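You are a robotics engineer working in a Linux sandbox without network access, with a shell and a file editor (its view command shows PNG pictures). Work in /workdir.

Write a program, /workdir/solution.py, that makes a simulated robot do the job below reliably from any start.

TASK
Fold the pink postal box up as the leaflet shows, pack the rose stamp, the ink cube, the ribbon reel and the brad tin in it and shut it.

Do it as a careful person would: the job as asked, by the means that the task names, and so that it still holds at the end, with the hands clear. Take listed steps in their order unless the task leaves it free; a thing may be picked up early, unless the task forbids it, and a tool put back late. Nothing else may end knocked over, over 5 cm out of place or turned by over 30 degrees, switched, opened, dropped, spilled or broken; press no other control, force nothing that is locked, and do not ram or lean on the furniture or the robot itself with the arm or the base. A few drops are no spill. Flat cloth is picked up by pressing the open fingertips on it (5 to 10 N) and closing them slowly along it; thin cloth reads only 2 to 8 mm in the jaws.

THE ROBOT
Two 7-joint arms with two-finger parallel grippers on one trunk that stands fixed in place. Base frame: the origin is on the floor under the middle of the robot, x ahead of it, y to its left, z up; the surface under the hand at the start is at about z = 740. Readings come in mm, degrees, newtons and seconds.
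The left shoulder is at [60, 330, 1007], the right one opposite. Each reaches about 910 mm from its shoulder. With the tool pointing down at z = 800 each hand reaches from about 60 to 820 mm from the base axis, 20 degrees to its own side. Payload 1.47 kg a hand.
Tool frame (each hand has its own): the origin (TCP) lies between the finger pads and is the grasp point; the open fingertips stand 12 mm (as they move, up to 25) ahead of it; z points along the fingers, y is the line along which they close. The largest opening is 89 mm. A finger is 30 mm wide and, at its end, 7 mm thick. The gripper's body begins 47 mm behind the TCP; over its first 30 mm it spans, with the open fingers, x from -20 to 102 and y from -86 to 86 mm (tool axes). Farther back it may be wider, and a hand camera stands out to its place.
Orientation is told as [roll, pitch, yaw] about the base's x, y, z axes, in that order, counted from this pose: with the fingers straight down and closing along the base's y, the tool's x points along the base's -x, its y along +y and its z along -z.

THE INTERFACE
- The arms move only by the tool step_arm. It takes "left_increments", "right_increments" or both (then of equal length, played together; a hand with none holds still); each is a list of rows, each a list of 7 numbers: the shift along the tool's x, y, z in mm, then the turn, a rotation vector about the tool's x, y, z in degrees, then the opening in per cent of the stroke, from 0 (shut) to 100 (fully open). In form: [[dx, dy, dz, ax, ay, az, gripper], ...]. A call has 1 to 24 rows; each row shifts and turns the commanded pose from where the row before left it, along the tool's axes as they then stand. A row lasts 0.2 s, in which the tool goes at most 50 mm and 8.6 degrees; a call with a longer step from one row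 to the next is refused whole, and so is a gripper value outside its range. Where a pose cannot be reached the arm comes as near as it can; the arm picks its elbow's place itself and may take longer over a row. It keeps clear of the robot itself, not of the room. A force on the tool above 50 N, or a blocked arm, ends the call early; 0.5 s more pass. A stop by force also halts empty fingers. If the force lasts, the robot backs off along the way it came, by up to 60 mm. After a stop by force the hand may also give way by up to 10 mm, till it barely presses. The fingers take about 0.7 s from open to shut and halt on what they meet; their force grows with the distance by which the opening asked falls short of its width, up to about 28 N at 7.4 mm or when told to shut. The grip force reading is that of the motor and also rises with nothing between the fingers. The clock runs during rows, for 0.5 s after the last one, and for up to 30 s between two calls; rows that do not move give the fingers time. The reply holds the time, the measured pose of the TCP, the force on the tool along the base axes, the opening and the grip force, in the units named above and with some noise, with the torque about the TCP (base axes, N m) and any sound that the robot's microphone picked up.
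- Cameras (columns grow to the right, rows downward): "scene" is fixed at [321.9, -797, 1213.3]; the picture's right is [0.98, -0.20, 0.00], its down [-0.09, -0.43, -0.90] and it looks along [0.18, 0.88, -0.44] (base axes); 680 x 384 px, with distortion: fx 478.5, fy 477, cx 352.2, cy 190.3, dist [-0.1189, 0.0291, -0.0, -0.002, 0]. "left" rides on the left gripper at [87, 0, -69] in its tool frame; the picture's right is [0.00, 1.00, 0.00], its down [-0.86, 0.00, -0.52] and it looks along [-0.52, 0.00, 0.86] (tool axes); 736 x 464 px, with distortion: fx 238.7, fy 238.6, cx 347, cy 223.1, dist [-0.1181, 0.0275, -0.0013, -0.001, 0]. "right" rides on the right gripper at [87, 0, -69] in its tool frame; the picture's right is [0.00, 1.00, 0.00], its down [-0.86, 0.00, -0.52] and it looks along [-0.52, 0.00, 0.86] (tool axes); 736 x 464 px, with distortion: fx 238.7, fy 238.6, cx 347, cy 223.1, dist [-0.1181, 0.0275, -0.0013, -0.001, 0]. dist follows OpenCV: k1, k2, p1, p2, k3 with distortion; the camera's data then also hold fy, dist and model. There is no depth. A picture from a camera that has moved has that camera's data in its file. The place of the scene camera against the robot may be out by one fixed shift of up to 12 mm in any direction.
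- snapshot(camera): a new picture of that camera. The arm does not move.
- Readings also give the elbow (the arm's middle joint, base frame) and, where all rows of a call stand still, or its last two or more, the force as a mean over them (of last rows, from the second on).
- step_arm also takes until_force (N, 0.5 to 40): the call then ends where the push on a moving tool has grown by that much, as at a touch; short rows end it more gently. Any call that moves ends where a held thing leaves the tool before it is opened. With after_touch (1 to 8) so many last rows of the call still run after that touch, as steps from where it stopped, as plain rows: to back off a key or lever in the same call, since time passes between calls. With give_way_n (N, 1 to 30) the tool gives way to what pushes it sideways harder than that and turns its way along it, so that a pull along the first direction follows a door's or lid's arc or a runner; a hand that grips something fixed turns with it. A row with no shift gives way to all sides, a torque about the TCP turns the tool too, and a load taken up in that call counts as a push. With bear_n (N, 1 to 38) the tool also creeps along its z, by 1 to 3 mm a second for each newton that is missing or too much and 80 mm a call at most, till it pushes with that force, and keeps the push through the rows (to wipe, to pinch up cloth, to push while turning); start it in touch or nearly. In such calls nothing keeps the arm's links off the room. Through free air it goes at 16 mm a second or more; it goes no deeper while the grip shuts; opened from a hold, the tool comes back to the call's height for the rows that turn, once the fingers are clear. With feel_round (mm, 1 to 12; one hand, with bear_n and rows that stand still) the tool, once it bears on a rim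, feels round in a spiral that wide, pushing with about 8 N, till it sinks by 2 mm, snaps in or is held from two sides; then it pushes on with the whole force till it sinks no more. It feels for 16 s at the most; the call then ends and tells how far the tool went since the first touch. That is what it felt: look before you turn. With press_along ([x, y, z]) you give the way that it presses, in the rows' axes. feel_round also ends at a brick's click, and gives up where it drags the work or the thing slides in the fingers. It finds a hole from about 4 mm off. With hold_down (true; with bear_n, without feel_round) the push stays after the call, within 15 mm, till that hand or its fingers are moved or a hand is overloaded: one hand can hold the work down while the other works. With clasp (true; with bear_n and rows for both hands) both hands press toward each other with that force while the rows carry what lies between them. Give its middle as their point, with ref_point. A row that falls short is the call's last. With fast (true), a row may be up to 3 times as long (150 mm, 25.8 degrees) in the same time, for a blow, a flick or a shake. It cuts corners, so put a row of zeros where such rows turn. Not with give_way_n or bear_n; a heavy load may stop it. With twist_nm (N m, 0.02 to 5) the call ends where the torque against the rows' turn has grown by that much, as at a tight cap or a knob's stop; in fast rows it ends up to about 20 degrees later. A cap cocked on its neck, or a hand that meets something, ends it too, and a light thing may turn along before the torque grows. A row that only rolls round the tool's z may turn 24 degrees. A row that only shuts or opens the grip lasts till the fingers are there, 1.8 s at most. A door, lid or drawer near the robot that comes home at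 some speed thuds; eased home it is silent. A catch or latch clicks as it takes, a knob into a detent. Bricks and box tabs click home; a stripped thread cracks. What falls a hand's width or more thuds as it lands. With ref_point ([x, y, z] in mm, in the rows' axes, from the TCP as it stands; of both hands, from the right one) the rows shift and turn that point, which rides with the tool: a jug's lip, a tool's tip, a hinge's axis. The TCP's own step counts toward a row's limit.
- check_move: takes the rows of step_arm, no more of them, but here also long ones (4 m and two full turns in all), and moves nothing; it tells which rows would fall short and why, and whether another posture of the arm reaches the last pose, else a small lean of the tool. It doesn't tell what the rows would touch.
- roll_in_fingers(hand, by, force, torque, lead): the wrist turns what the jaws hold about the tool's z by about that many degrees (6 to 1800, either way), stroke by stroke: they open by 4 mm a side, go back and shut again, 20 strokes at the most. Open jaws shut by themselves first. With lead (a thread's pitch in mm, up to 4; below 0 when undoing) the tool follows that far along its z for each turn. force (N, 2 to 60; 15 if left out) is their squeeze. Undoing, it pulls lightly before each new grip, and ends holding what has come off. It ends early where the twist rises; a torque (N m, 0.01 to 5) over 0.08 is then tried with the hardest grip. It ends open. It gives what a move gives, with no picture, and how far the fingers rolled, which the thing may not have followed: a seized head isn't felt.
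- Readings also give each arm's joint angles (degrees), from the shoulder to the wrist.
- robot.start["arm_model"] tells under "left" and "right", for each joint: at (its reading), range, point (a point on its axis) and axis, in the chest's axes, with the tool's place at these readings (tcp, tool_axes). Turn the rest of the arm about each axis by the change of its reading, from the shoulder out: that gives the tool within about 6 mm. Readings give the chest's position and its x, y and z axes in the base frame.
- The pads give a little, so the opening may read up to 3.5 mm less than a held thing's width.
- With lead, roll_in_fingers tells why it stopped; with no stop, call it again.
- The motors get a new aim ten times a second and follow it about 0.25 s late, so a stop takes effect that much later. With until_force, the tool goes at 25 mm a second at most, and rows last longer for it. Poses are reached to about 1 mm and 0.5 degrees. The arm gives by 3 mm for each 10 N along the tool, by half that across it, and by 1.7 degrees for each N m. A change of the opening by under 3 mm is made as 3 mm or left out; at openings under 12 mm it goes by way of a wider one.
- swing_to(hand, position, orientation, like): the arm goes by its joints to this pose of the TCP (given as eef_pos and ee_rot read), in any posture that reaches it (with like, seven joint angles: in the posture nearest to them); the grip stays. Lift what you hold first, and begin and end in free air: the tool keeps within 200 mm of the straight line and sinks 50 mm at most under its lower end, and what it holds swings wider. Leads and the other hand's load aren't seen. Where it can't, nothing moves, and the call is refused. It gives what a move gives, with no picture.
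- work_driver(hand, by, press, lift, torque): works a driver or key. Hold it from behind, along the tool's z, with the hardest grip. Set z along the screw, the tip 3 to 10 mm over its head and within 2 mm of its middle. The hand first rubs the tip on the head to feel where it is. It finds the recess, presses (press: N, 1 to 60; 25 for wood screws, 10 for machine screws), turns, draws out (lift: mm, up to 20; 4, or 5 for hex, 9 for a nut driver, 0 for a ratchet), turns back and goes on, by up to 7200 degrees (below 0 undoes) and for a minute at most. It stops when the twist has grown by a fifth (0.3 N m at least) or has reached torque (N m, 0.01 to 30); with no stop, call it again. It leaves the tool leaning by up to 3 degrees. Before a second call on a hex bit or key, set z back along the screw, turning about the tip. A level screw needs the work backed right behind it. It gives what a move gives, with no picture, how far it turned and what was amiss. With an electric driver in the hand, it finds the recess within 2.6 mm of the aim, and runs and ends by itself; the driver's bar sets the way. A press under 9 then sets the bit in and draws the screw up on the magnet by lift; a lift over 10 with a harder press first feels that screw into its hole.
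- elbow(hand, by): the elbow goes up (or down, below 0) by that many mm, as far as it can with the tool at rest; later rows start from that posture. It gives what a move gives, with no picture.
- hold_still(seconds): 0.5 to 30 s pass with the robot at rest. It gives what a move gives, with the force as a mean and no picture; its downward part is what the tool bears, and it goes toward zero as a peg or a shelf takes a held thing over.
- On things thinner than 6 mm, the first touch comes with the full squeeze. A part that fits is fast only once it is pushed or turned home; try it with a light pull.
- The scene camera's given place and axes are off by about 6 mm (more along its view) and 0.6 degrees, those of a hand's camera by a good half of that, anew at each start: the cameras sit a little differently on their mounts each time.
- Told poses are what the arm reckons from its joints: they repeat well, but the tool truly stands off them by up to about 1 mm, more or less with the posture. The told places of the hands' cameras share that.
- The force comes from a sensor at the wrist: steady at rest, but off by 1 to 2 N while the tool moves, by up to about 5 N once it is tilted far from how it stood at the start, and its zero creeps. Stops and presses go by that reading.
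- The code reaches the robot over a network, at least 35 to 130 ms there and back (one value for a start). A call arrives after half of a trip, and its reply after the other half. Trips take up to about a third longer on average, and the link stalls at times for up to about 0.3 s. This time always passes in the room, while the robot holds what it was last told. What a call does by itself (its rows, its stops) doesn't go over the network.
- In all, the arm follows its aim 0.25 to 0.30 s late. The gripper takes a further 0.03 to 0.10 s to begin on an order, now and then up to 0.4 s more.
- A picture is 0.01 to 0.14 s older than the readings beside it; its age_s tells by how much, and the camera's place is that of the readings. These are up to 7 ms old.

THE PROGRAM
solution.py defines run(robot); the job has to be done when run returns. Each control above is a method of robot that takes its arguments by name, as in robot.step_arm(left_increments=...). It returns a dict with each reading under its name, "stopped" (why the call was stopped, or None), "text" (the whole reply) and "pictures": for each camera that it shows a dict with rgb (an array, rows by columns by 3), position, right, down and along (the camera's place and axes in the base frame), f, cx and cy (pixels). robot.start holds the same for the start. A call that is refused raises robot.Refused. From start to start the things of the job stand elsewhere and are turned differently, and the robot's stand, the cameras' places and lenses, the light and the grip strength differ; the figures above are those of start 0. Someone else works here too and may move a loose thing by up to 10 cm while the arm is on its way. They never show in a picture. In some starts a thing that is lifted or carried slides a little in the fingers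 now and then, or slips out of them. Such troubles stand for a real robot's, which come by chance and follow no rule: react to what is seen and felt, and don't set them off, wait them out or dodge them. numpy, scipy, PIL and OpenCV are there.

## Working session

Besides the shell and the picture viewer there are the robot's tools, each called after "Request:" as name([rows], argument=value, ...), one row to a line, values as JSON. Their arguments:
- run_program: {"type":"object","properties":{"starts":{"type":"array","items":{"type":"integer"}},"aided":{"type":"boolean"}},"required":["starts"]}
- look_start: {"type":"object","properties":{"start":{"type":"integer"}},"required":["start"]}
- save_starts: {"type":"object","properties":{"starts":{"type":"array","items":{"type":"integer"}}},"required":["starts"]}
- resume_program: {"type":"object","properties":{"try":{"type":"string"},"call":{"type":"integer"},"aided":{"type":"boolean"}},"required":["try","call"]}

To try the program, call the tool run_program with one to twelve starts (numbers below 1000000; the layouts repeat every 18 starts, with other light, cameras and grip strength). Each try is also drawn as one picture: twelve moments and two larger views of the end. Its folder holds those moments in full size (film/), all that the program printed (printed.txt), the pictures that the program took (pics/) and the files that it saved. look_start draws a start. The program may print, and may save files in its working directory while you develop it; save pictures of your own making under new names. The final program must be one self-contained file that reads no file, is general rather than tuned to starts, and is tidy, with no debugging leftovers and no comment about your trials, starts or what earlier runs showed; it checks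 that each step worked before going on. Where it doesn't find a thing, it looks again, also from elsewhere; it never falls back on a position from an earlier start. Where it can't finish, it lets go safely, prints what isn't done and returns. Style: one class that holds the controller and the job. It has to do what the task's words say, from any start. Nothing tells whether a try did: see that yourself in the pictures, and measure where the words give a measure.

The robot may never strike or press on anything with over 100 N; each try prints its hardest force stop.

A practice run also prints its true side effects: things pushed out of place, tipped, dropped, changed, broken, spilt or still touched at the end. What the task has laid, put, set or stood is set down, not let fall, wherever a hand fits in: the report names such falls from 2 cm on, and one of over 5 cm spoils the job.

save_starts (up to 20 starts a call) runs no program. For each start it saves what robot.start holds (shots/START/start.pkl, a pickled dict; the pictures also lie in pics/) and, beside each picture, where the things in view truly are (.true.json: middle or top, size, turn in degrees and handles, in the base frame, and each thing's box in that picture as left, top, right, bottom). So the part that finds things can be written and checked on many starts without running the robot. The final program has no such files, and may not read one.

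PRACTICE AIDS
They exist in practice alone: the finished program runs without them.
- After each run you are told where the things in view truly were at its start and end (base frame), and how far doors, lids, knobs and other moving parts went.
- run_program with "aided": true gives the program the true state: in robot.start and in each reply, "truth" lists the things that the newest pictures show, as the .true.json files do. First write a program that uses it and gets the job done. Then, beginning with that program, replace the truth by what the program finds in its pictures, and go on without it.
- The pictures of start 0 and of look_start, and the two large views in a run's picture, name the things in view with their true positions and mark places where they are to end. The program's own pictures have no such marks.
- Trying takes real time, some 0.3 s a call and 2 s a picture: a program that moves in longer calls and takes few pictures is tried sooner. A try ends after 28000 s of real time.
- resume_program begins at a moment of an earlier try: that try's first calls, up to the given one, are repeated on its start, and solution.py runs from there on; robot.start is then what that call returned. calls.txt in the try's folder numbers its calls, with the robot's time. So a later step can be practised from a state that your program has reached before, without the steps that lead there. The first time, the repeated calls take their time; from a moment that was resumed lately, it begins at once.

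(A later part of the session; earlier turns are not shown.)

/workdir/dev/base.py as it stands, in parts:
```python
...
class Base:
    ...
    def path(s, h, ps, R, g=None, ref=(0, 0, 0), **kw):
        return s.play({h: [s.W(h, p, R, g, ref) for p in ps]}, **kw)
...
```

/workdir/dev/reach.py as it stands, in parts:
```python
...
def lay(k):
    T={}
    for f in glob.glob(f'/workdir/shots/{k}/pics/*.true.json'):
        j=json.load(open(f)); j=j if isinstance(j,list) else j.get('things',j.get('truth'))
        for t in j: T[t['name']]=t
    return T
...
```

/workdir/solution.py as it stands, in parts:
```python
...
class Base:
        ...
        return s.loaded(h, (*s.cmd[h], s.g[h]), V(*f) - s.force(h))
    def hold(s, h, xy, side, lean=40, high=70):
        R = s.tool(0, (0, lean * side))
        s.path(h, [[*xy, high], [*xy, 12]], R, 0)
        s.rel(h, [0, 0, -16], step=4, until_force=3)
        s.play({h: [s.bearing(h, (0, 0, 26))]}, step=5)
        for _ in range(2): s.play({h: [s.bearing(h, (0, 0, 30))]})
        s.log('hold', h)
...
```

```bash
cd /workdir; for r in 029_start17 029_start5 035_start17 037_start17; do echo "=== $r"; cut -c1-230 runs/$r/printed.txt | head -60; done
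```

```text
=== 029_start17
hold t8 l tip[-0.9 25.2  5. ] F[ 0.9 -1.9 32.8] w0.0 oF[-0.1  0.   0. ] |  box 415,24,741 -171 t0
 edge z-0.7 t50.0 z-0.7 [-3.9 -0.3  1.8]
 lift t16 r tip[-123.5  -35.4   24.4] F[-10.4   0.6   0.9] w0.0 oF[ 6.9 -1.2 30.8] | rs=30 box 415,24,741 -171 t0
 half t18 r tip[-115.4  -48.3   32.5] F[-6.4 -0.   0.5] w0.0 oF[ 1.  -1.7 32.7] | rs=47 box 415,24,741 -171 t0
 held t27 r tip[-41.8 -46.9  15.1] F[-0.2 -0.6 12.4] w0.0 oF[ 1.  -1.7 32.5] | rbe=-73 rfe=-73 rs=159 box 415,24,741 -171 t0
SIDE t29 r tip[-112.7  -47.9   74.9] F[0.1 0.1 0. ] w0.0 oF[ 0.6 -1.2 33. ] | rbe=-39 rfe=-39 rs=92 box 415,24,741 -171 t0
 edge z-1.3 t50.4 z-1.4 [ 4.4 -0.3  5.5]
 lift t40 r tip[123.9 -36.   20.7] F[13.2 -0.6  1.6] w0.0 oF[-5.8 -0.5 35.3] | ls=26 rbe=-39 rfe=-39 rs=92 box 414,24,741 -171 t0
 half t43 r tip[114.6 -48.3  33.6] F[ 4.7  0.6 -0.1] w0.0 oF[-0.3 -0.5 33.4] | ls=49 rbe=-39 rfe=-39 rs=92 box 414,24,741 -171 t0
 held t51 r tip[ 48.7 -46.   17.3] F[ 1.1 -1.  14. ] w0.0 oF[-0.4 -0.3 33.2] | lbe=-44 lfe=-44 ls=151 rbe=-39 rfe=-39 rs=92 box 414,24,741 -171 t0
SIDE t53 r tip[111.4 -47.6  74.3] F[ 0.   0.3 -0.1] w0.0 oF[-0.5 -0.2 33.6] | lbe=-18 lfe=-18 ls=87 rbe=-39 rfe=-39 rs=92 box 414,24,741 -171 t0
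 held t65 r tip[ 54.7 -51.9  18.3] F[-0.3  0.5  0.5] w0.0 oF[-0.6 -0.3 33.6] | lbe=157 lfe=-18 ls=78 rbe=-39 rfe=-39 rs=92 box 414,24,741 -171 t0
EAR t67 r tip[  60.8 -110.8   80.2] F[0.2 0.5 0.2] w0.0 oF[-0.6 -0.2 33.5] | lbe=91 lfe=-18 ls=78 rfe=-39 rs=92 box 414,24,741 -171 t0
 held t76 r tip[-54.  -51.7  18.6] F[ 0.4 -0.2  0. ] w0.0 oF[-0.6 -0.1 33.8] | lbe=91 lfe=-18 ls=78 rbe=158 rfe=-39 rs=84 box 414,24,741 -171 t0
EAR t78 r tip[ -60.  -110.    79.9] F[0.2 0.5 0.2] w0.0 oF[-0.8 -0.5 33.7] | lbe=91 lfe=-18 ls=78 rbe=91 rfe=-39 rs=84 box 414,24,741 -171 t0
hold t87 r tip[  0.4 -40.2   5.1] F[ 0.2  1.2 32.9] w0.0 oF[1.  0.7 2. ] | lbe=91 lfe=-18 ls=78 rbe=91 rfe=-39 rs=84 box 414,24,741 -171 t0
 held t96 l tip[51.  53.9 17.5] F[-0.8  0.   0.1] w0.0 oF[ 0.2  1.3 33. ] | lbe=91 lfe=152 ls=82 rbe=91 rs=84 box 414,24,741 -171 t0
EAR t100 l tip[112.8  59.6  79.4] F[ 0.2  0.2 -0.1] w0.0 oF[ 0.3  1.5 32.7] | lbe=91 lfe=88 ls=87 rbe=91 rs=84 box 414,24,741 -171 t0
 held t110 l tip[-51.6  53.8  18.1] F[0.3 0.7 0. ] w0.0 oF[ 0.3  1.3 33. ] | lbe=91 lfe=88 ls=87 rbe=91 rfe=154 rs=86 box 414,24,741 -171 t0
EAR t113 l tip[-112.2   59.2   78.8] F[-0.  -0.2 -0.1] w0.0 oF[ 0.4  1.  32.8] | lbe=91 lfe=88 ls=87 rbe=91 rfe=89 rs=92 box 414,24,741 -171 t0
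 edge z-0.4 t51.7 z-0.1 [-0.6  9.1 10.1]
 lift t123 l tip[  0.9 165.2  40.8] F[-0.1 10.2  9. ] w0.0 oF[ 1.7 -3.8 31.9] | iw=43 lbe=91 lfe=88 ls=87 rbe=91 rfe=89 rs=92 wt=12 box 414,24,741 -171 t0
FRONT t124 l tip[  0.3 201.    6. ] F[ 0.3  0.4 -0.1] w0.0 oF[-1.3 -1.2 36.3] | iw=17 lbe=91 lfe=88 ls=87 rbe=91 rfe=89 rs=92 box 414,24,741 -171 t0
 up t127 l tip[-0.8 83.3 87.5] F[0.4 1.7 1. ] w0.0 oF[-2.8 -6.7 37.9] | fw=58 iw=56 lbe=91 lfe=88 ls=87 rbe=91 rfe=89 rs=92 wt=9 box 415,21,741 -171 t0
 roll 45 t128 l tip[-0.2 53.2 86.1] F[-0.5  1.1  1.8] w0.0 oF[-2.3 -6.3 37.5] | fw=73 iw=61 lbe=91 lfe=88 ls=87 rbe=91 rfe=89 rs=92 wt=10 box 415,21,741 -171 t0
 roll 75 t129 l tip[-0.2 43.  70.4] F[0.3 0.6 2.5] w0.0 oF[-2.4 -6.1 37.6] | fw=74 iw=78 lbe=91 lfe=88 ls=87 rbe=91 rfe=89 rs=92 wt=13 box 415,21,741 -171 t0
 open t130 l tip[-0.1 72.6 69.9] F[-0.2  0.5  2. ] w44.8 oF[-2.1 -5.8 36.9] | fw=75 iw=80 lbe=91 lfe=88 ls=87 rbe=91 rfe=89 rs=92 wt=12 box 415,21,741 -171 t0
 roll 95 t132 l tip[-0.2 70.6 57.2] F[0.  0.3 2. ] w47.7 oF[-2.4 -6.3 37.6] | fw=77 iw=94 lbe=91 lfe=88 ls=87 rbe=91 rfe=89 rs=92 wt=12 box 415,21,741 -171 t0
 roll 115 t133 l tip[-0.2 70.3 46.8] F[0.7 0.5 3.1] w42.9 oF[-2.2 -6.3 37.6] | fw=78 iw=107 lbe=91 lfe=88 ls=87 rbe=91 rfe=89 rs=92 wt=11 box 415,21,741 -171 t0
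 roll 135 t134 l tip[-0.4 69.3 36.1] F[ 0.6 -1.   2.9] w31.4 oF[-2.2 -5.9 37.7] | fw=86 iw=124 lbe=91 lfe=89 ls=89 rbe=91 rfe=90 rs=92 wt=11 box 415,21,741 -171 t0
 roll 155 t135 l tip[-0.1 70.5 29.2] F[-0.  -2.8  5. ] w20.8 oF[-2.1 -5.8 37.7] | fw=90 iw=138 lbe=91 lfe=90 ls=90 rbe=91 rfe=90 rs=92 wt=12 box 415,21,741 -171 t0
 near t136 l tip[ 0.1 71.2 27.5] F[-4.8 -0.8 16. ] w17.9 oF[-1.7 -5.5 37.1] | fw=90 iw=136 lbe=91 lfe=90 ls=90 rbe=91 rfe=90 rs=92 wt=21 box 415,21,741 -171 t0
 shut t137 l tip[ 0.  72.8 25.1] F[-3.6 -2.6 15.4] w14.7 oF[-1.7 -5.4 37. ] | fw=91 iw=132 lbe=91 lfe=90 ls=90 rbe=91 rfe=90 rs=92 wt=34 box 415,21,741 -171 t0
['left_mean force', 'right_mean force', "left joints allow a turn about the tool's z of"] t: 137.3
left_eef_pos: [402.6, 95.9, 790.1]
left_ee_rot: [-0.1, -0.1, 8.7]
left_wrist_force: [-3.2, -3.1, 15.4]
left_mean force: [-3.52, -3.2, 16.67]
left_moment: [0.03, 0.14, 0.03]
left_grip_width: 1
END t141 l tip[  0.   77.2 109.5] F[ 0.6 -0.3  0.1] w35.2 oF[-0.8 -3.9 37.1] | fw=50 iw=75 lbe=91 lfe=88 ls=87 rbe=91 rfe=89 rs=92 wt=18 box 415,21,741 -171 t0
=== 029_start5
hold t9 l tip[-0.4 25.   4.8] F[ 1.8 -3.3 30.4] w0.0 oF[-0.  -0.1  0. ] |  box 453,8,741 -178 t0
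 edge z-0.1 t50.0 z0.3 [-3.7  0.4  1.4]
 lift t15 r tip[-123.7  -35.9   24.4] F[-10.1  -0.2   0.6] w0.0 oF[ 6.9 -0.8 31. ] | rs=29 box 453,8,741 -178 t0
 half t18 r tip[-115.8  -48.1   32.7] F[-8.1  0.6  2.1] w0.0 oF[ 0.2 -0.3 33.7] | rs=46 box 453,8,741 -178 t0
 held t26 r tip[-42.9 -46.7  19.9] F[ 0.7 -0.9 10.3] w0.0 oF[ 0.4 -0.4 33.4] | rbe=-53 rfe=-53 rs=153 box 453,8,741 -178 t0
SIDE t29 r tip[-111.7  -47.7   73.7] F[-0.  -0.1 -0.1] w0.0 oF[ 0.5  0.1 33.5] | rbe=-26 rfe=-26 rs=88 box 453,8,741 -178 t0
 edge z0.0 t51.0 z0.0 [ 7.  -0.6  4.4]
 lift t39 r tip[124.5 -36.1  23.9] F[14.2 -0.6  2.6] w0.0 oF[-5.5  0.6 36.2] | ls=29 rbe=-26 rfe=-26 rs=88 box 453,8,741 -178 t0
 half t42 r tip[114.7 -48.1  34.6] F[ 5.8 -0.   0.4] w0.0 oF[-1.6  0.9 32.7] | ls=49 rbe=-26 rfe=-26 rs=88 box 453,8,741 -178 t0
 held t50 r tip[ 49.4 -46.7  22. ] F[ 1.3 -0.8 12.7] w0.0 oF[-1.2  1.  32.3] | lbe=-28 lfe=-28 ls=146 rbe=-26 rfe=-26 rs=88 box 453,8,741 -178 t0
SIDE t52 r tip[112.  -47.8  74.7] F[-0.  -0.1  0.2] w0.0 oF[-1.6  1.3 32.7] | lbe=-11 lfe=-11 ls=85 rbe=-26 rfe=-26 rs=88 box 453,8,741 -178 t0
 held t64 r tip[ 53.9 -51.5  18.3] F[-0.5  0.   0.2] w0.0 oF[ 0.5 -0.2 33.7] | lbe=154 lfe=-11 ls=77 rbe=-26 rfe=-26 rs=88 box 453,8,741 -178 t0
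EAR t67 r tip[  60.2 -110.    79.3] F[ 0.2 -0.   0.2] w0.0 oF[ 0.1  0.1 33.5] | lbe=89 lfe=-11 ls=77 rfe=-26 rs=88 box 453,8,741 -178 t0
 held t76 r tip[-54.6 -50.7  18.1] F[ 0.6 -0.3  0. ] w0.0 oF[ 0.4  0.2 33.7] | lbe=89 lfe=-11 ls=77 rbe=160 rfe=-26 rs=82 box 453,8,741 -178 t0
EAR t78 r tip[ -60.9 -110.3   79. ] F[-0.1 -0.3 -0.2] w0.0 oF[ 0.3  0.4 33.8] | lbe=89 lfe=-11 ls=77 rbe=92 rfe=-26 rs=82 box 453,8,741 -178 t0
hold t86 r tip[ -0.3 -40.3   5.2] F[ 1.   2.7 31.4] w0.0 oF[2.1 3.1 0.2] | lbe=89 lfe=-11 ls=77 rbe=92 rfe=-26 rs=82 box 453,8,741 -178 t0
 held t96 l tip[50.8 53.6 18.2] F[-0.1  0.4 -0.5] w0.0 oF[ 1.   2.4 31.4] | lbe=89 lfe=151 ls=81 rbe=92 rs=82 box 453,8,741 -178 t0
EAR t100 l tip[111.8  59.2  79.7] F[ 0.6  0.1 -0.6] w0.0 oF[ 0.6  2.  31.6] | lbe=89 lfe=87 ls=85 rbe=92 rs=82 box 453,8,741 -178 t0
 held t109 l tip[-52.   53.9  18.2] F[ 1.4  0.6 -0.4] w0.0 oF[ 0.8  2.3 31.4] | lbe=89 lfe=87 ls=85 rbe=92 rfe=154 rs=83 box 453,8,741 -178 t0
EAR t113 l tip[-112.4   58.7   79.2] F[ 0.4  0.4 -0.9] w0.0 oF[ 1.1  2.2 31.3] | lbe=89 lfe=87 ls=85 rbe=92 rfe=89 rs=89 box 453,8,741 -178 t0
 edge z-0.2 t51.3 z-0.1 [1.2 7.1 3.4]
 lift t122 l tip[ -0.2 164.8  40.8] F[-0.3 10.   8.9] w0.0 oF[ 1.1 -4.  33. ] | iw=43 lbe=89 lfe=87 ls=85 rbe=92 rfe=89 rs=89 wt=12 box 453,8,741 -178 t0
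FRONT t124 l tip[ -0.  201.    6.2] F[ 0.2 -0.   0. ] w0.0 oF[-1.3 -1.  34.7] | iw=16 lbe=89 lfe=87 ls=85 rbe=92 rs=89 box 453,8,741 -178 t0
 up t126 l tip[-0.7 82.4 87.5] F[ 0.1 -0.3 -0.1] w0.0 oF[-1.6 -3.2 35.6] | fw=7 iw=38 lbe=89 lfe=87 ls=85 rbe=92 rfe=89 rs=89 box 454,6,741 -178 t0
 roll 45 t127 l tip[-0.3 52.9 86.4] F[0.4 0.1 0.5] w0.0 oF[-1.2 -2.5 34.7] | fw=7 iw=38 lbe=89 lfe=87 ls=85 rbe=92 rfe=89 rs=89 box 454,6,741 -178 t0
 roll 75 t128 l tip[-0.8 42.7 69.6] F[0.  0.  0.1] w0.0 oF[-1.7 -3.1 35.2] | fw=7 iw=38 lbe=89 lfe=87 ls=85 rbe=92 rfe=89 rs=89 box 454,6,741 -178 t0
 open t130 l tip[-0.2 73.1 69.6] F[ 0.1 -0.4  0. ] w45.6 oF[-1.6 -3.3 35.3] | fw=7 iw=38 lbe=89 lfe=87 ls=85 rbe=92 rfe=89 rs=89 box 454,7,741 -178 t0
 roll 95 t131 l tip[-0.4 69.9 57.1] F[-0.  -0.3  0.4] w48.4 oF[-1.8 -3.2 35.6] | fw=7 iw=38 lbe=89 lfe=87 ls=85 rbe=92 rfe=89 rs=89 box 454,7,741 -178 t0
 roll 115 t132 l tip[-0.8 70.  45.9] F[ 0.1 -0.1  0.1] w42.3 oF[-1.6 -2.8 35.1] | fw=7 iw=38 lbe=89 lfe=87 ls=85 rbe=92 rfe=89 rs=89 box 454,7,741 -178 t0
 roll 135 t133 l tip[-0.1 70.2 35.5] F[ 0.3 -0.1  0.2] w31.6 oF[-1.6 -2.9 35.1] | fw=7 iw=38 lbe=89 lfe=87 ls=85 rbe=92 rfe=89 rs=89 box 454,7,741 -178 t0
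 roll 155 t134 l tip[-0.6 73.4 27.2] F[0. 0. 0.] w20.4 oF[-1.5 -2.9 35.1] | fw=7 iw=38 lbe=89 lfe=87 ls=85 rbe=92 rfe=89 rs=89 box 454,7,741 -178 t0
 near t136 l tip[-0.  74.1 20.9] F[0.2 0.1 0.2] w15.7 oF[-1.6 -2.9 35.3] | fw=7 iw=38 lbe=89 lfe=87 ls=85 rbe=92 rfe=89 rs=89 box 454,7,741 -178 t0
 shut t137 l tip[ 0.  77.4 19.4] F[ 0.2 -0.1  0.2] w0.0 oF[-1.5 -2.8 35.1] | fw=7 iw=38 lbe=89 lfe=87 ls=85 rbe=92 rfe=89 rs=89 box 454,7,741 -178 t0
['left_mean force', 'right_mean force', "left joints allow a turn about the tool's z of"] t: 136.9
left_eef_pos: [450.2, 85.4, 783.9]
left_ee_rot: [-0.1, -0.3, 1.9]
left_wrist_force: [0.2, -0.1, 0.2]
left_mean force: [0.25, -0.07, 0.04]
left_moment: [0.03, 0.03, -0.01]
left_grip_width: 0.0
END t140 l tip[ -0.1  77.1 110.3] F[ 0.   0.1 -0.3] w36.1 oF[-1.5 -2.9 35.3] | fw=7 iw=38 lbe=89 lfe=87 ls=85 rbe=92 rfe=89 rs=89 box 454,7,741 -178 t0
=== 035_start17
 edge z-0.2 t54.4 z-0.5 [-9.2 18.3 23.8]
 lift t123 l tip[-30.2 150.   51.1] F[-0.6  5.4  9.7] w0.0 oF[-0.  -4.8 30.9] | iw=68 lfe=88 ls=87 rfe=89 rs=92 wt=9 box 414,24,741 -171 t0
 curl t126 l tip[-29.5 144.4  19.6] F[1.3 5.7 1.4] w0.0 oF[-0.  -0.2 30. ] | fw=4 iw=78 lfe=88 ls=87 rfe=89 rs=92 wt=13 box 414,24,741 -171 t0
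 up t128 l tip[-29.6  89.9  68.6] F[0.1 2.  0.4] w0.0 oF[ 0.3  0.4 29.5] | fw=68 iw=58 lfe=88 ls=87 rfe=89 rs=92 wt=8 box 414,24,741 -171 t0
 over t130 l tip[-30.3  43.5  74. ] F[0.1 2.  1.6] w0.0 oF[ 0.1  0.1 29.9] | fw=90 iw=64 lfe=90 ls=87 rfe=90 rs=92 wt=10 box 414,24,741 -171 t0
 open t131 l tip[-30.1  73.1  74.5] F[ 1.1 -0.2  2.7] w44.8 oF[-0.  -0.2 29.9] | fw=84 iw=72 lfe=89 ls=87 rfe=90 rs=92 wt=10 box 414,24,741 -171 t0
 roll 95 t132 l tip[-30.4  70.2  61.7] F[ 1.3 -0.5  3. ] w48.0 oF[ 0.1 -0.1 29.9] | fw=86 iw=85 lfe=89 ls=87 rfe=90 rs=92 wt=12 box 414,24,741 -171 t0
 roll 115 t133 l tip[-30.2  70.4  50.1] F[-0.1 -0.3  2.8] w43.2 oF[-0.  -0.2 29.9] | fw=86 iw=102 lfe=89 ls=87 rfe=90 rs=92 wt=12 box 414,24,741 -171 t0
 roll 135 t134 l tip[-29.6  69.7  40.5] F[ 0.5 -0.1  3.1] w31.4 oF[ 0.1  0.1 29.8] | fw=89 iw=120 lfe=90 ls=87 rfe=90 rs=92 wt=11 box 414,24,741 -171 t0
 roll 155 t136 l tip[-29.3  72.2  34.8] F[-0.4 -0.5  8.8] w21.8 oF[ 0.2 -0.  29.9] | fw=90 iw=132 lfe=90 ls=87 rfe=90 rs=92 wt=15 box 414,24,741 -171 t0
 near t137 l tip[-29.6  73.4  32.2] F[-1.7  2.8 14.5] w18.9 oF[-0.2 -0.5 30.1] | fw=90 iw=131 lfe=90 ls=88 rfe=90 rs=92 wt=25 box 414,24,741 -171 t0
 k t144 r tip[57.5 78.3 63.1] F[0.1 0.7 0.5] w0.0 oF[ 0.7 -0.5  5.4] | fw=90 iw=127 lfe=90 ls=88 rfe=90 rs=92 wt=34 box 414,23,741 -171 t0
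 press 8 t146 r tip[57.3 76.4 58.4] F[ 0.4 -0.5  8.4] w0.0 oF[ 0.2 -0.2  5.8] | fw=90 iw=127 lfe=90 ls=88 rfe=90 rs=92 wt=38 box 414,23,742 -171 t0
16.0 
 press 16 t148 r tip[57.3 76.  57.8] F[ 0.2 -1.1 15.9] w0.0 oF[-0.3  0.8  5.1] | fw=90 iw=124 lfe=90 ls=88 rfe=90 rs=92 wt=46 box 414,23,742 -171 t0
14.1 
 press 22 t148 r tip[57.3 75.7 57.3] F[-0.  -0.7 20.8] w0.0 oF[1.4 0.8 3.3] | bw=-1 fw=90 iw=122 lfe=90 ls=89 rfe=90 rs=92 wt=52 box 414,23,742 -171 t0
12.2 
STOP stopped in row 2 (left hand): the held thing left the tool; the commanded pose is now the measured one
stopped t150 l tip[-29.5  78.7  22.6] F[0.4 0.6 0. ] w9.6 oF[-0.3 -0.6  2.3] | fw=90 iw=111 lfe=90 ls=88 rfe=90 rs=92 wt=68 box 414,24,742 -171 t0
stopped t150 r tip[57.4 74.4 56. ] F[-0.3 -0.6  2.3] w0.0 oF[0.4 0.6 0. ] | fw=90 iw=111 lfe=90 ls=88 rfe=90 rs=92 wt=68 box 414,24,742 -171 t0
=== 037_start17
k t152 r tip[57.3 74.8 55.2] F[-2.4 -1.6 30. ] w0.0 oF[ 1.2  1.7 -0.5] | fw=90 iw=109 ls=88 rs=92 wt=71 box 414,24,742 -171 t0
    9.9 2.4 [-29.3  78.8  22.6] 
down t153 r tip[57.3 74.7 55.2] F[-2.2 -1.7 29.9] w0.0 oF[0.2 3.1 4.9] | fw=90 iw=108 ls=88 rs=92 wt=72 box 414,24,742 -171 t0
    9.9 3.4 [-29.2  78.5  20.2] 
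down t154 r tip[57.3 73.5 53.4] F[-1.7 -2.5 27.7] w0.0 oF[0.3 3.5 3.9] | fw=90 iw=91 ls=89 rs=92 wt=89 box 415,24,742 -171 t0
    9.6 2.5 [-29.3  78.5  16.4] heard=click, click
down t155 r tip[57.3 73.5 53.3] F[-0.9 -2.  27.1] w0.0 oF[0.4 2.8 3.5] | fw=90 iw=90 ls=89 rs=92 wt=90 box 415,24,742 -171 t0
    9.6 2.4 [-28.9  78.4  14.3] 
ask 13 t157 r tip[57.4 74.  53.2] F[-0.7 -1.2 26.5] w0.0 oF[0.  0.3 0.2] | fw=90 iw=89 ls=89 rs=91 wt=92 box 414,24,742 -171 t0
    13.4 0.1 [-29.2  78.4  20.4] 
ask 10.2 t158 r tip[57.4 74.  53.1] F[-0.6 -1.1 26.2] w0.0 oF[ 0.2  0.6 -0.1] | fw=90 iw=88 ls=90 rs=91 wt=93 box 414,24,742 -171 t0
    10.2 0.3 [-29.6  78.6  20.5] 
ask 13.5 t159 r tip[57.4 74.  52.9] F[-0.4 -1.  26. ] w0.0 oF[-0.1 -0.1 -0.1] | fw=90 iw=87 ls=90 rs=91 wt=94 box 414,24,742 -171 t0
    13.4 0.0 [-28.9  78.1  20.5] 
ask 10.5 t160 r tip[57.4 74.  52.9] F[-0.5 -0.9 26. ] w0.0 oF[0.8 1.  0. ] | fw=90 iw=86 ls=90 rs=91 wt=94 box 414,24,742 -171 t0
    10.9 0.1 [-29.1  78.5  20.7] 
ask 0 t162 r tip[57.4 73.9 52.9] F[-0.6 -1.2 26. ] w0.0 oF[0.8 2.  0.2] | fw=90 iw=86 ls=90 rs=91 wt=94 box 414,24,742 -171 t0
    9.6 28.0 [-29.   78.9  20.6] 
 k off t163 l tip[-29.   78.1  20.7] F[ 0.2  0.3 -0.2] w9.6 oF[-0.1  0.6  0.4] | fw=90 iw=86 ls=90 rs=91 wt=94 box 414,24,742 -171 t0

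 open t165 l tip[-29.1  78.3  20.5] F[-0.2  0.2  0.2] w40.3 oF[-0.   0.6  0.5] | fw=90 iw=86 ls=90 rs=91 wt=93 box 414,23,741 -171 t0

END t165 l tip[-29.1  78.3  20.5] F[-0.2  0.2  0.2] w40.3 oF[-0.   0.6  0.5] | fw=90 iw=86 ls=90 rs=91 wt=93 box 414,23,741 -171 t0
```

```bash
cd /workdir; for r in 048_start17 057_start17 059_start17; do echo "=== $r"; cut -c1-230 runs/$r/printed.txt | head -40; done; python3 - <<EOF
s=open('runs/029_start17/solution.py').read()
i=s.find('    def hold(')
print(s[i:i+4500])
EOF
```

```text
=== 048_start17
pinch t170 l tip[-0.2 78.9 22.2] F[-0.1  0.2 -0.2] w9.6 oF[0.  0.9 0.8] |  box 414,23,742 -171 t0
tilt t171 l tip[ 0.2 82.9 22.4] F[-0.1  0.2  0.2] w9.6 oF[0.1 1.1 0.8] | bw=-2 lid=-1 box 415,25,757 -171 t11
under t172 r tip[   1.2 -302.1   27.9] F[ 0.3 -3.   1.4] w0.0 oF[-0.3  3.4  1.4] | lid=-1 box 414,27,756 -171 t10
down t174 l tip[-0.2 79.6 22.3] F[1.  0.8 5.4] w9.6 oF[-0.2 -0.7  0.9] | lid=8 lf=2 box 414,24,742 -171 t0
96 t179 r tip[ -0.2 -64.5 221.1] F[0.1 0.5 0.9] w0.0 oF[-0.7  1.1  8.6] | bw=87 lid=10 lf=2 box 414,23,742 -171 t1
rest t182 r tip[   0.1 -249.9  142. ] F[-0.   1.   0.8] w0.0 oF[-0.5  0.6  6. ] | lid=1 lf=2 box 415,23,742 -171 t0
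around t187 r tip[ 107.2 -176.   126.6] F[-0.1  0.5  0.7] w52.8 oF[-2.3  1.2  9. ] | lf=1 box 414,23,741 -171 t0
pinch t189 r tip[ 108.  -174.4  124.6] F[-0.3  0.9  1. ] w0.0 oF[1.6 0.5 6.8] | lf=1 box 414,23,742 -171 t0
48 t191 r tip[  97.7 -158.4  140.3] F[0.2 0.4 0.7] w0.0 oF[-2.1  0.8  8.2] | lf=1 box 414,23,742 -171 t0
[-0.12, 0.0, 0.02]
96 t193 r tip[  74.3 -151.8  144.5] F[-0.2  0.8  1.2] w0.0 oF[ 0.8 -0.5  5.1] | lf=1 box 414,23,742 -171 t0
[-0.18, -0.06, -0.01] [114.6, -57.8, -93.0, 123.0, -28.1, 49.2, -71.4]
WING t198 r tip[  93.9 -228.3  237.6] F[-0.1  0.9  0.9] w26.9 oF[1.  0.6 7.8] | bw=34 lf=1 box 414,23,742 -171 t0
around t204 r tip[-107.1 -175.7  125.7] F[-0.1  1.1  1. ] w52.8 oF[1.2 0.2 6.3] | lf=1 box 413,23,742 -171 t0
pinch t206 r tip[-106.9 -174.1  124.2] F[-0.1  0.9  0.9] w0.0 oF[-1.7  0.5  8. ] | lf=1 box 413,23,742 -171 t0
48 t209 r tip[ -96.4 -157.4  140.2] F[0.2 1.1 1. ] w0.0 oF[-2.   0.4  8.4] | lf=1 box 413,23,742 -171 t0
[-0.2, -0.03, 0.01]
96 t211 r tip[ -72.7 -151.9  144. ] F[-0.   1.1  1.1] w0.0 oF[-0.2 -0.2  6.3] | lf=1 box 413,23,742 -171 t0
[-0.22, -0.04, 0.01] [87.4, -67.1, -77.5, 151.8, -37.9, 49.8, -48.6]
WING t216 r tip[ -94.1 -227.9  236.9] F[0.2 1.1 0.8] w26.9 oF[0.8 0.6 8.4] | bw=33 lf=1 box 414,23,741 -171 t0
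around t221 r tip[   0.1 -209.9  172.2] F[0.  0.8 1.1] w52.8 oF[-2.2  0.8  8.5] | lf=1 box 413,23,742 -171 t0
pinch t223 r tip[  -0.  -208.6  170.6] F[0.1 1.  1.1] w0.0 oF[ 1.5 -0.   4.9] | lf=1 box 413,23,742 -171 t0
104 t226 r tip[   0.1 -259.5   95.8] F[-0.1  0.7 -0.4] w0.0 oF[-1.3  0.6  6.9] | lid=-1 lf=1 box 413,23,742 -171 t0
[85.1, 16.1, -53.9, 129.4, -26.7, 59.4, 39.2]
FLAP t230 r tip[  -0.1 -165.3  241.2] F[0.  0.3 0.2] w26.9 oF[-1.2  0.3  6.1] | bw=28 lid=-1 lf=1 box 413,23,742 -171 t0
free t233 l tip[ 0.5 78.4 90.1] F[-0.1 -0.4  0.2] w31.7 oF[-0.   0.4 -0.1] | lid=-1 lf=1 box 413,23,741 -171 t0
=== 057_start17
154 t378 r tip[  37.6 -209.8  115.1] F[0.6 2.3 0.4] w3.8 oF[-0.3 -1.   4.9] | llw=146 ls=90 lid=-2 lf=-35 rlw=89 rs=91 box 415,24,742 -170 t1
WING t383 r tip[  74.9 -289.7  201.5] F[0.5 1.4 1.4] w30.7 oF[-1.9  1.   5.7] | bw=32 llw=86 ls=90 lf=-23 rs=91 box 413,24,742 -171 t0
pinch t390 r tip[  -0.8 -254.2  120.5] F[0.8 0.9 1.9] w3.2 oF[-0.1  0.3  3.6] | llw=86 ls=90 lf=-10 rlw=89 rs=91 box 413,25,741 -171 t0
115 t402 r tip[   0.2 -268.7   71.1] F[ 0.4 -2.3  1.4] w2.9 oF[0.3 2.1 4.3] | llw=86 ls=90 lf=114 rlw=89 rs=91 box 413,26,741 -171 t0
FLAP t406 r tip[  -0.3 -238.6  191.1] F[0.7 0.7 0.3] w26.9 oF[-0.4  0.4  1.5] | llw=86 ls=90 lf=65 rlw=89 rs=91 box 413,25,741 -171 t0
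free t409 l tip[-0.2 78.7 98.1] F[-0.4  0.3  0.2] w31.7 oF[0.5 0.4 0.1] | llw=86 ls=90 lf=65 rlw=89 rs=91 box 413,25,741 -171 t0
pinch t423 l tip[-81.9  38.3  38.5] F[ 1.2 -1.9  8.1] w3.2 oF[0.4 1.1 1.2] | llw=86 lid=-1 lf=65 rlw=89 rs=91 box 409,48,743 -171 t1
125 t427 r tip[ 58.  -22.1 121.4] F[2.1 0.4 2.1] w89.0 oF[ 0.4  5.6 11.1] | bw=90 llw=86 ls=90 lid=20 lf=65 rlw=89 rs=90 box 409,50,742 -171 t0
137 t428 r tip[ 57.2  -8.  106.4] F[1.8 0.4 1.9] w89.0 oF[0.5 4.4 8.8] | bw=90 llw=86 ls=90 lid=34 lf=65 rlw=89 rs=90 box 408,50,742 -171 t0
F off t432 l tip[-81.5 130.8 109. ] F[-0.4  0.5 -0.2] w26.9 oF[1.3 1.  0.8] | bw=56 llw=86 lid=15 lf=65 rlw=89 rs=90 box 378,153,741 -165 t0
155 t434 r tip[57.3  5.  81.4] F[0.9 0.6 0.8] w89.0 oF[-0.9  0.3  0.1] | bw=54 llw=86 lid=15 lf=65 rlw=89 rs=90 box 371,173,742 -163 t0
=== 059_start17
under t493 r tip[   0.5 -264.4   51. ] F[0.7 1.3 1.2] w0.0 oF[-0.5  0.3 -0.3] | bw=29 llw=86 ls=90 lf=65 rlw=89 rs=91 box 413,25,741 -171 t0
[121.0, -21.9, -107.9, 151.9, 83.0, 26.5, -60.4] [89.3, -88.3, -103.7, 127.7, -35.5, 59.8, 3.9]
115 t497 r tip[  0.9 -64.  103.4] F[ 0.3 -0.   2.8] w0.0 oF[-0.4  1.6 -0.6] | bw=90 llw=86 lid=19 lf=65 rlw=89 box 413,27,741 -171 t0
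121 t499 r tip[  1.1 -76.1  72.1] F[ 1.3 -1.1  1.7] w82.9 oF[-0.5  2.2  0.1] | bw=90 llw=86 ls=90 lid=26 rlw=89 box 412,26,743 -171 t1
137 t501 r tip[  0.4 -65.2  66.7] F[ 0.9 -1.1  2.2] w80.6 oF[-0.6  2.   0.2] | bw=90 llw=86 ls=90 lid=42 rlw=89 box 412,27,741 -171 t0
155 t503 r tip[  0.2 -55.2  59.4] F[ 0.9 -0.3  1.7] w74.2 oF[-0.6  1.6 -0.1] | bw=90 llw=88 lid=62 lf=65 rlw=90 rs=91 box 412,27,741 -171 t0
F up t505 l tip[ -0.3  96.1 114.2] F[-0.4 -0.1  0.4] w0.0 oF[0.7 1.2 2. ] | bw=90 llw=88 ls=90 lid=60 lf=65 rlw=90 rs=91 box 411,34,741 -171 t0
tucked t507 l tip[ 0.8 68.7 91.9] F[-0.5  3.6  0.8] w0.0 oF[ 0.8 -0.5  3. ] | bw=84 llw=88 ls=90 lid=69 lf=105 rlw=90 rs=91 box 412,29,741 -171 t0
167 t509 l tip[ 0.3 74.1 60. ] F[0.3 3.2 0. ] w0.0 oF[ 0.  -0.5  3.8] | bw=86 llw=88 ls=90 lid=80 lf=105 rlw=89 rs=91 box 413,25,741 -170 t0
F off t511 l tip[ -0.4 102.5 106.2] F[-0.5 -0.   0. ] w0.0 oF[ 0.5 -0.5  3.3] | bw=86 llw=88 ls=90 lid=80 lf=92 rlw=89 rs=91 box 413,25,741 -170 t0
181 t517 r tip[  0.7 -51.4  44.9] F[-0.   0.5  1.2] w69.4 oF[-0.4  0.5  0. ] | bw=90 llw=88 ls=90 lid=91 lf=89 rlw=89 rs=91 box 412,27,741 -170 t0
K off t519 r tip[ -0.  -99.6 114.3] F[0.4 0.4 0.1] w69.4 oF[-0.3  0.5 -0.3] | bw=88 llw=88 ls=90 lid=93 lf=87 rlw=89 rs=91 box 412,27,741 -170 t0
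later t530 r tip[  0.2 -99.5 114.3] F[0.6 0.7 0. ] w69.4 oF[-0.2  0.3 -0.3] | bw=88 llw=88 ls=90 lid=93 lf=87 rlw=89 rs=91 box 412,27,741 -170 t0
    def hold(s, h, xy, side, lean=40, high=70):
        R = s.tool(0, (0, lean * side))
        s.path(h, [[*xy, high], [*xy, 12]], R, 0)
        s.rel(h, [0, 0, -16], step=4, until_force=3)
        s.play({h: [s.bearing(h, (0, 0, 28))]}, step=5)
        for _ in range(2): s.play({h: [s.bearing(h, (0, 0, 34))]})
        s.log('hold', h)
    def release(s, h, up=70):
        p, R = s.pose(h)
        s.play({h: [(p + V(0, 0, 3), s.cmd[h][1], 0), (p + V(0, 0, up), s.cmd[h][1], 0)]})
    def panel(s, h, hinge, out, R):
        """returns tip(t, z): waypoint with the finger's face t mm outward of the hinge, tip at z"""
        out = V(*out, 0); ref = V(0, 7 * np.sign((R.T @ -out)[1]), 0)
        return (lambda t, z: s.W(h, V(*hinge, z) + out * t, R, 0, ref)), out, ref
    def lift(s, h, hinge, out, r, R, N=13, top=30, high=80, k=11):
        at, out, ref = s.panel(h, hinge, out, R); o = s.other(h); Z = V(0, 0, 1)
        where = lambda: ((s.tip(h, ref) - V(*hinge, 0)) @ out, s.tip(h, ref)[2])
        s.play({h: [at(r + 7, high), at(r + 7, 8), at(r + 7, 3.5), at(r + 7, 3.5)]}); f0 = s.force(h)
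        for z in (-.5, -2, -3.5):
            s.play({h: [at(r + 7, z)] * 2}, step=3)
            if (s.force(h) - f0)[2] > 1: break
        z = where()[1]
        for t in (r - 1, r - 3.5, r - 6):
            s.play({h: [s.loaded(h, at(t + 3, z), Z * 3), s.loaded(h, at(t, z), out * 2 + Z * 3), s.loaded(h, at(t, z), out * 5 + Z * 3)]})
            if (s.force(h) - f0) @ out > 3.5: break
        t = where()[0]; print(f' edge z{z:.1f} t{t:.1f} z{where()[1]:.1f}', s.force(h) - f0)
        def arc(a):
            c, n = cs(a); T = min(200, k * a) / r
            return s.loaded(h, at(t - r + (r - .7) * c, z + r * n), (out * c + Z * n) * N + (out * n - Z * c) * T)
        s.play({h: [s.loaded(h, at(t, z), out * N * .7 + Z * 3), s.loaded(h, at(t - .7, z), out * N + Z * 3)] + [arc(a) for a in np.linspace(0, top, int(top / 7.5) + 1)[1:]], o: [s.bearing(o, -out * N * x + Z * 34) for x in (.3, .45)]}); s.log(' lift', h, ref)
        s.play({h: [at(t + 7, r * cs(top)[1] - 4), at(t + 7, 7)], o: [s.bearing(o, Z * 34)]})
    def sweep(s, h, hinge, out, r, R, amax, hold, deep=9, back=55, r2=None):
        at, out, ref = s.panel(h, hinge, out, R); r2 = r2 or r - 13
        def P(a, lead):
            c, n = cs(a)
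            if a <= 90: return at(r * c + 1.5 * n - lead, max(2.5, 1.5 + r * n - np.interp(a, [0, 40, 90], [6, 7, deep])))
            q = np.interp(a, [90, 110], [r - deep, r2])
            return at(q * c + (1.5 - lead) * n, 1.5 + q * n - (1.5 - lead) * c)
        lead = lambda a: np.interp(a, [6, 30, 60], [4, 6, 2])
        s.play({h: [at(r + 5, 3)] + [P(a, lead(a)) for a in [10, 20, 30, 40, 50]]}); s.log(' half', h, ref)
        if s.force(h) @ out < 1.5: return False
        s.play({h: [P(a, lead(a)) for a in [62, 75, 90, *np.linspace(90, amax, int((amax - 90) / 12) + 2)[1:]]]})
        s.wait(hold); s.log(' held', h, ref)
        s.play({h: [P(a, 0) for a in [*np.linspace(amax, 105, 4)[1:], 98, 92, 86, 80, 70]] + [at(r * cs(70)[0] + 6, 75)]})
        return True
    def ear(s, h, sx, sy, emax, hold, R, repush=False):
        H = V(85 * sx, 78.3 * sy)
        def P(e, z=19):
            c, n = cs(e); d = V(-sx * n, sy * c); nn = V(sx * c, sy * n)
            return [*(H + d * 36 + nn * (1.5 + 15 * abs(c) + 12 * abs(n))), z]
        s.path(h, [P(-35, 80), P(-35, 27)] + [P(e, np.interp(e, [0, 60], [27, 19])) for e in np.linspace(0, emax, 11)], R, 0)
        s.wait(hold); s.log(' held', h)
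        ps = [P(e) for e in np.linspace(emax, 65, 5)[1:]]
        if repush: ps += [[sx * 120, sy * 118, 32], [sx * 122, sy * 60, 38]] + [[sx * x, sy * 60, 38] for x in (106, 99, 95, 95, 99, 103, 112)]
        s.path(h, ps + [[*ps[-1][:2], 80]], R, 0)
    def front(s, h):
        R = s.tool(0); at, out, ref = s.panel(h, (0, 81.5), (0, 1), R)
        s.play({h: [at(y - 81.5, z) for y, z in [(191, 5), (182, 11), (177, 18), (172, 25), (165, 33), (152, 43), (135, 54), (115, 64), (98, 76), (84, 88)]]}); s.log(' up', h, ref)
        def grip(y_in, z, gap):
            return s.W(h, [0, y_in + gap / 2, z], R, gap / .887)
        def skin(phi, q):
            c, n = cs(phi)
            return 80 - q * n + 1.5 * c, 59 + q * c + 1.5 * n
        for phis in ([25, 45], [60, 75]):
            s.play({h: [grip(skin(p, 38)[0] + 7, skin(p, 38)[1], 0) for p in phis]}); s.log(f' roll {phis[-1]}', h, ref)
        y, z = skin(75, 38)
        s.play({h: [grip(y + 7, z, g) f
```

View /workdir/runs/059_start17/film.png

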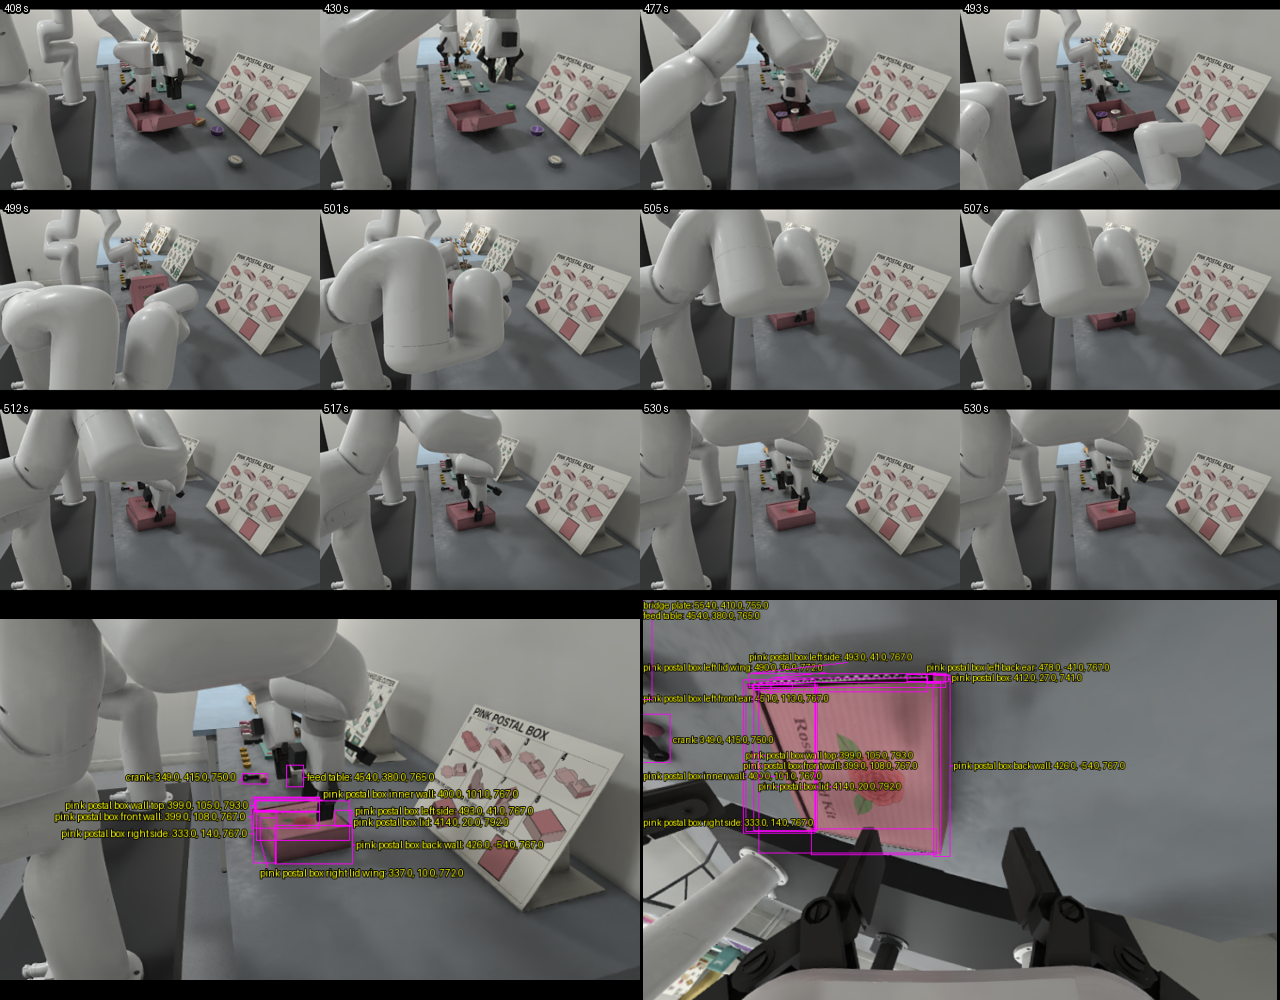

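```bash
cd /workdir; python3 - <<'EOF'
import sys; sys.path.insert(0,'dev')
from reach import lay
import numpy as np
for k in range(18):
    T=lay(k); b=T['pink postal box']
    print(k, b['centre'][:2], b['yaw'], '|', ' '.join(f"{n}{[int(v) for v in t['centre'][:2]]}{[int(v) for v in t['size']] if n not in ('rose stamp','ink cube','ribbon reel','brad tin') else ''}" for n,t in T.items() if 'postal' not in n and 'centre' in t))
EOF
```

```text
0 [439.0, -4.0] -164.0 | rose stamp[595, 272] ink cube[636, 68] ribbon reel[673, -29] brad tin[655, -295]
1 [442.0, 17.0] -179.0 | rose stamp[641, 232] ink cube[660, 6] ribbon reel[619, -164] brad tin[712, -252]
2 [513.0, 88.0] 131.0 | rose stamp[665, -80] ink cube[741, -27] ribbon reel[673, -290] brad tin[750, -93]
3 [470.0, -68.0] 4.0 | rose stamp[642, 53] ink cube[654, -149] ribbon reel[643, -89] brad tin[644, -270]
4 [445.0, 161.0] 151.0 | rose stamp[710, 222] ink cube[644, 19] ribbon reel[652, -92] brad tin[558, -233]
5 [452.0, 7.0] -178.0 | rose stamp[657, 87] ink cube[667, -120] ribbon reel[646, -192] brad tin[603, -330] feed table[454, 330][96, 50, 51]
6 [559.0, 60.0] 167.0 | rose stamp[716, 297] ink cube[723, -28] ribbon reel[717, -172] brad tin[700, -253]
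7 [455.0, -61.0] 173.0 | rose stamp[624, 265] ink cube[641, -43] ribbon reel[600, -285] brad tin[622, -149]
8 [407.0, 77.0] -162.0 | rose stamp[565, 226] ink cube[624, 56] ribbon reel[647, -196] brad tin[637, -276]
9 [536.0, -225.0] 162.0 | rose stamp[497, 16] ink cube[700, 32] ribbon reel[712, -56] brad tin[767, -320]
10 [385.0, -8.0] 162.0 | rose stamp[630, 85] ink cube[618, 10] ribbon reel[620, -51] brad tin[607, -281]
11 [495.0, 111.0] 161.0 | rose stamp[694, 225] ink cube[672, 132] ribbon reel[656, -81] brad tin[582, -296] feed table[504, 430][96, 50, 51]
12 [409.0, -51.0] -178.0 | rose stamp[629, 90] ink cube[644, 155] ribbon reel[630, -99] brad tin[632, -298] feed table[454, 330][96, 50, 51] crank[349, 365][70, 20, 50]
13 [378.0, 16.0] 165.0 | rose stamp[567, 213] ink cube[574, -80] ribbon reel[499, -181] brad tin[517, -307]
14 [409.0, -170.0] 174.0 | rose stamp[608, 122] ink cube[568, 57] ribbon reel[586, -186] brad tin[593, -383]
15 [400.0, 9.0] -178.0 | rose stamp[636, -147] ink cube[584, 6] ribbon reel[597, -264] brad tin[643, -401]
16 [466.0, -192.0] -157.0 | rose stamp[656, 136] ink cube[639, -13] ribbon reel[631, -81] brad tin[651, -287]
17 [414.0, 24.0] -171.0 | rose stamp[601, -68] ink cube[623, 87] ribbon reel[641, -158] brad tin[613, -347]
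```

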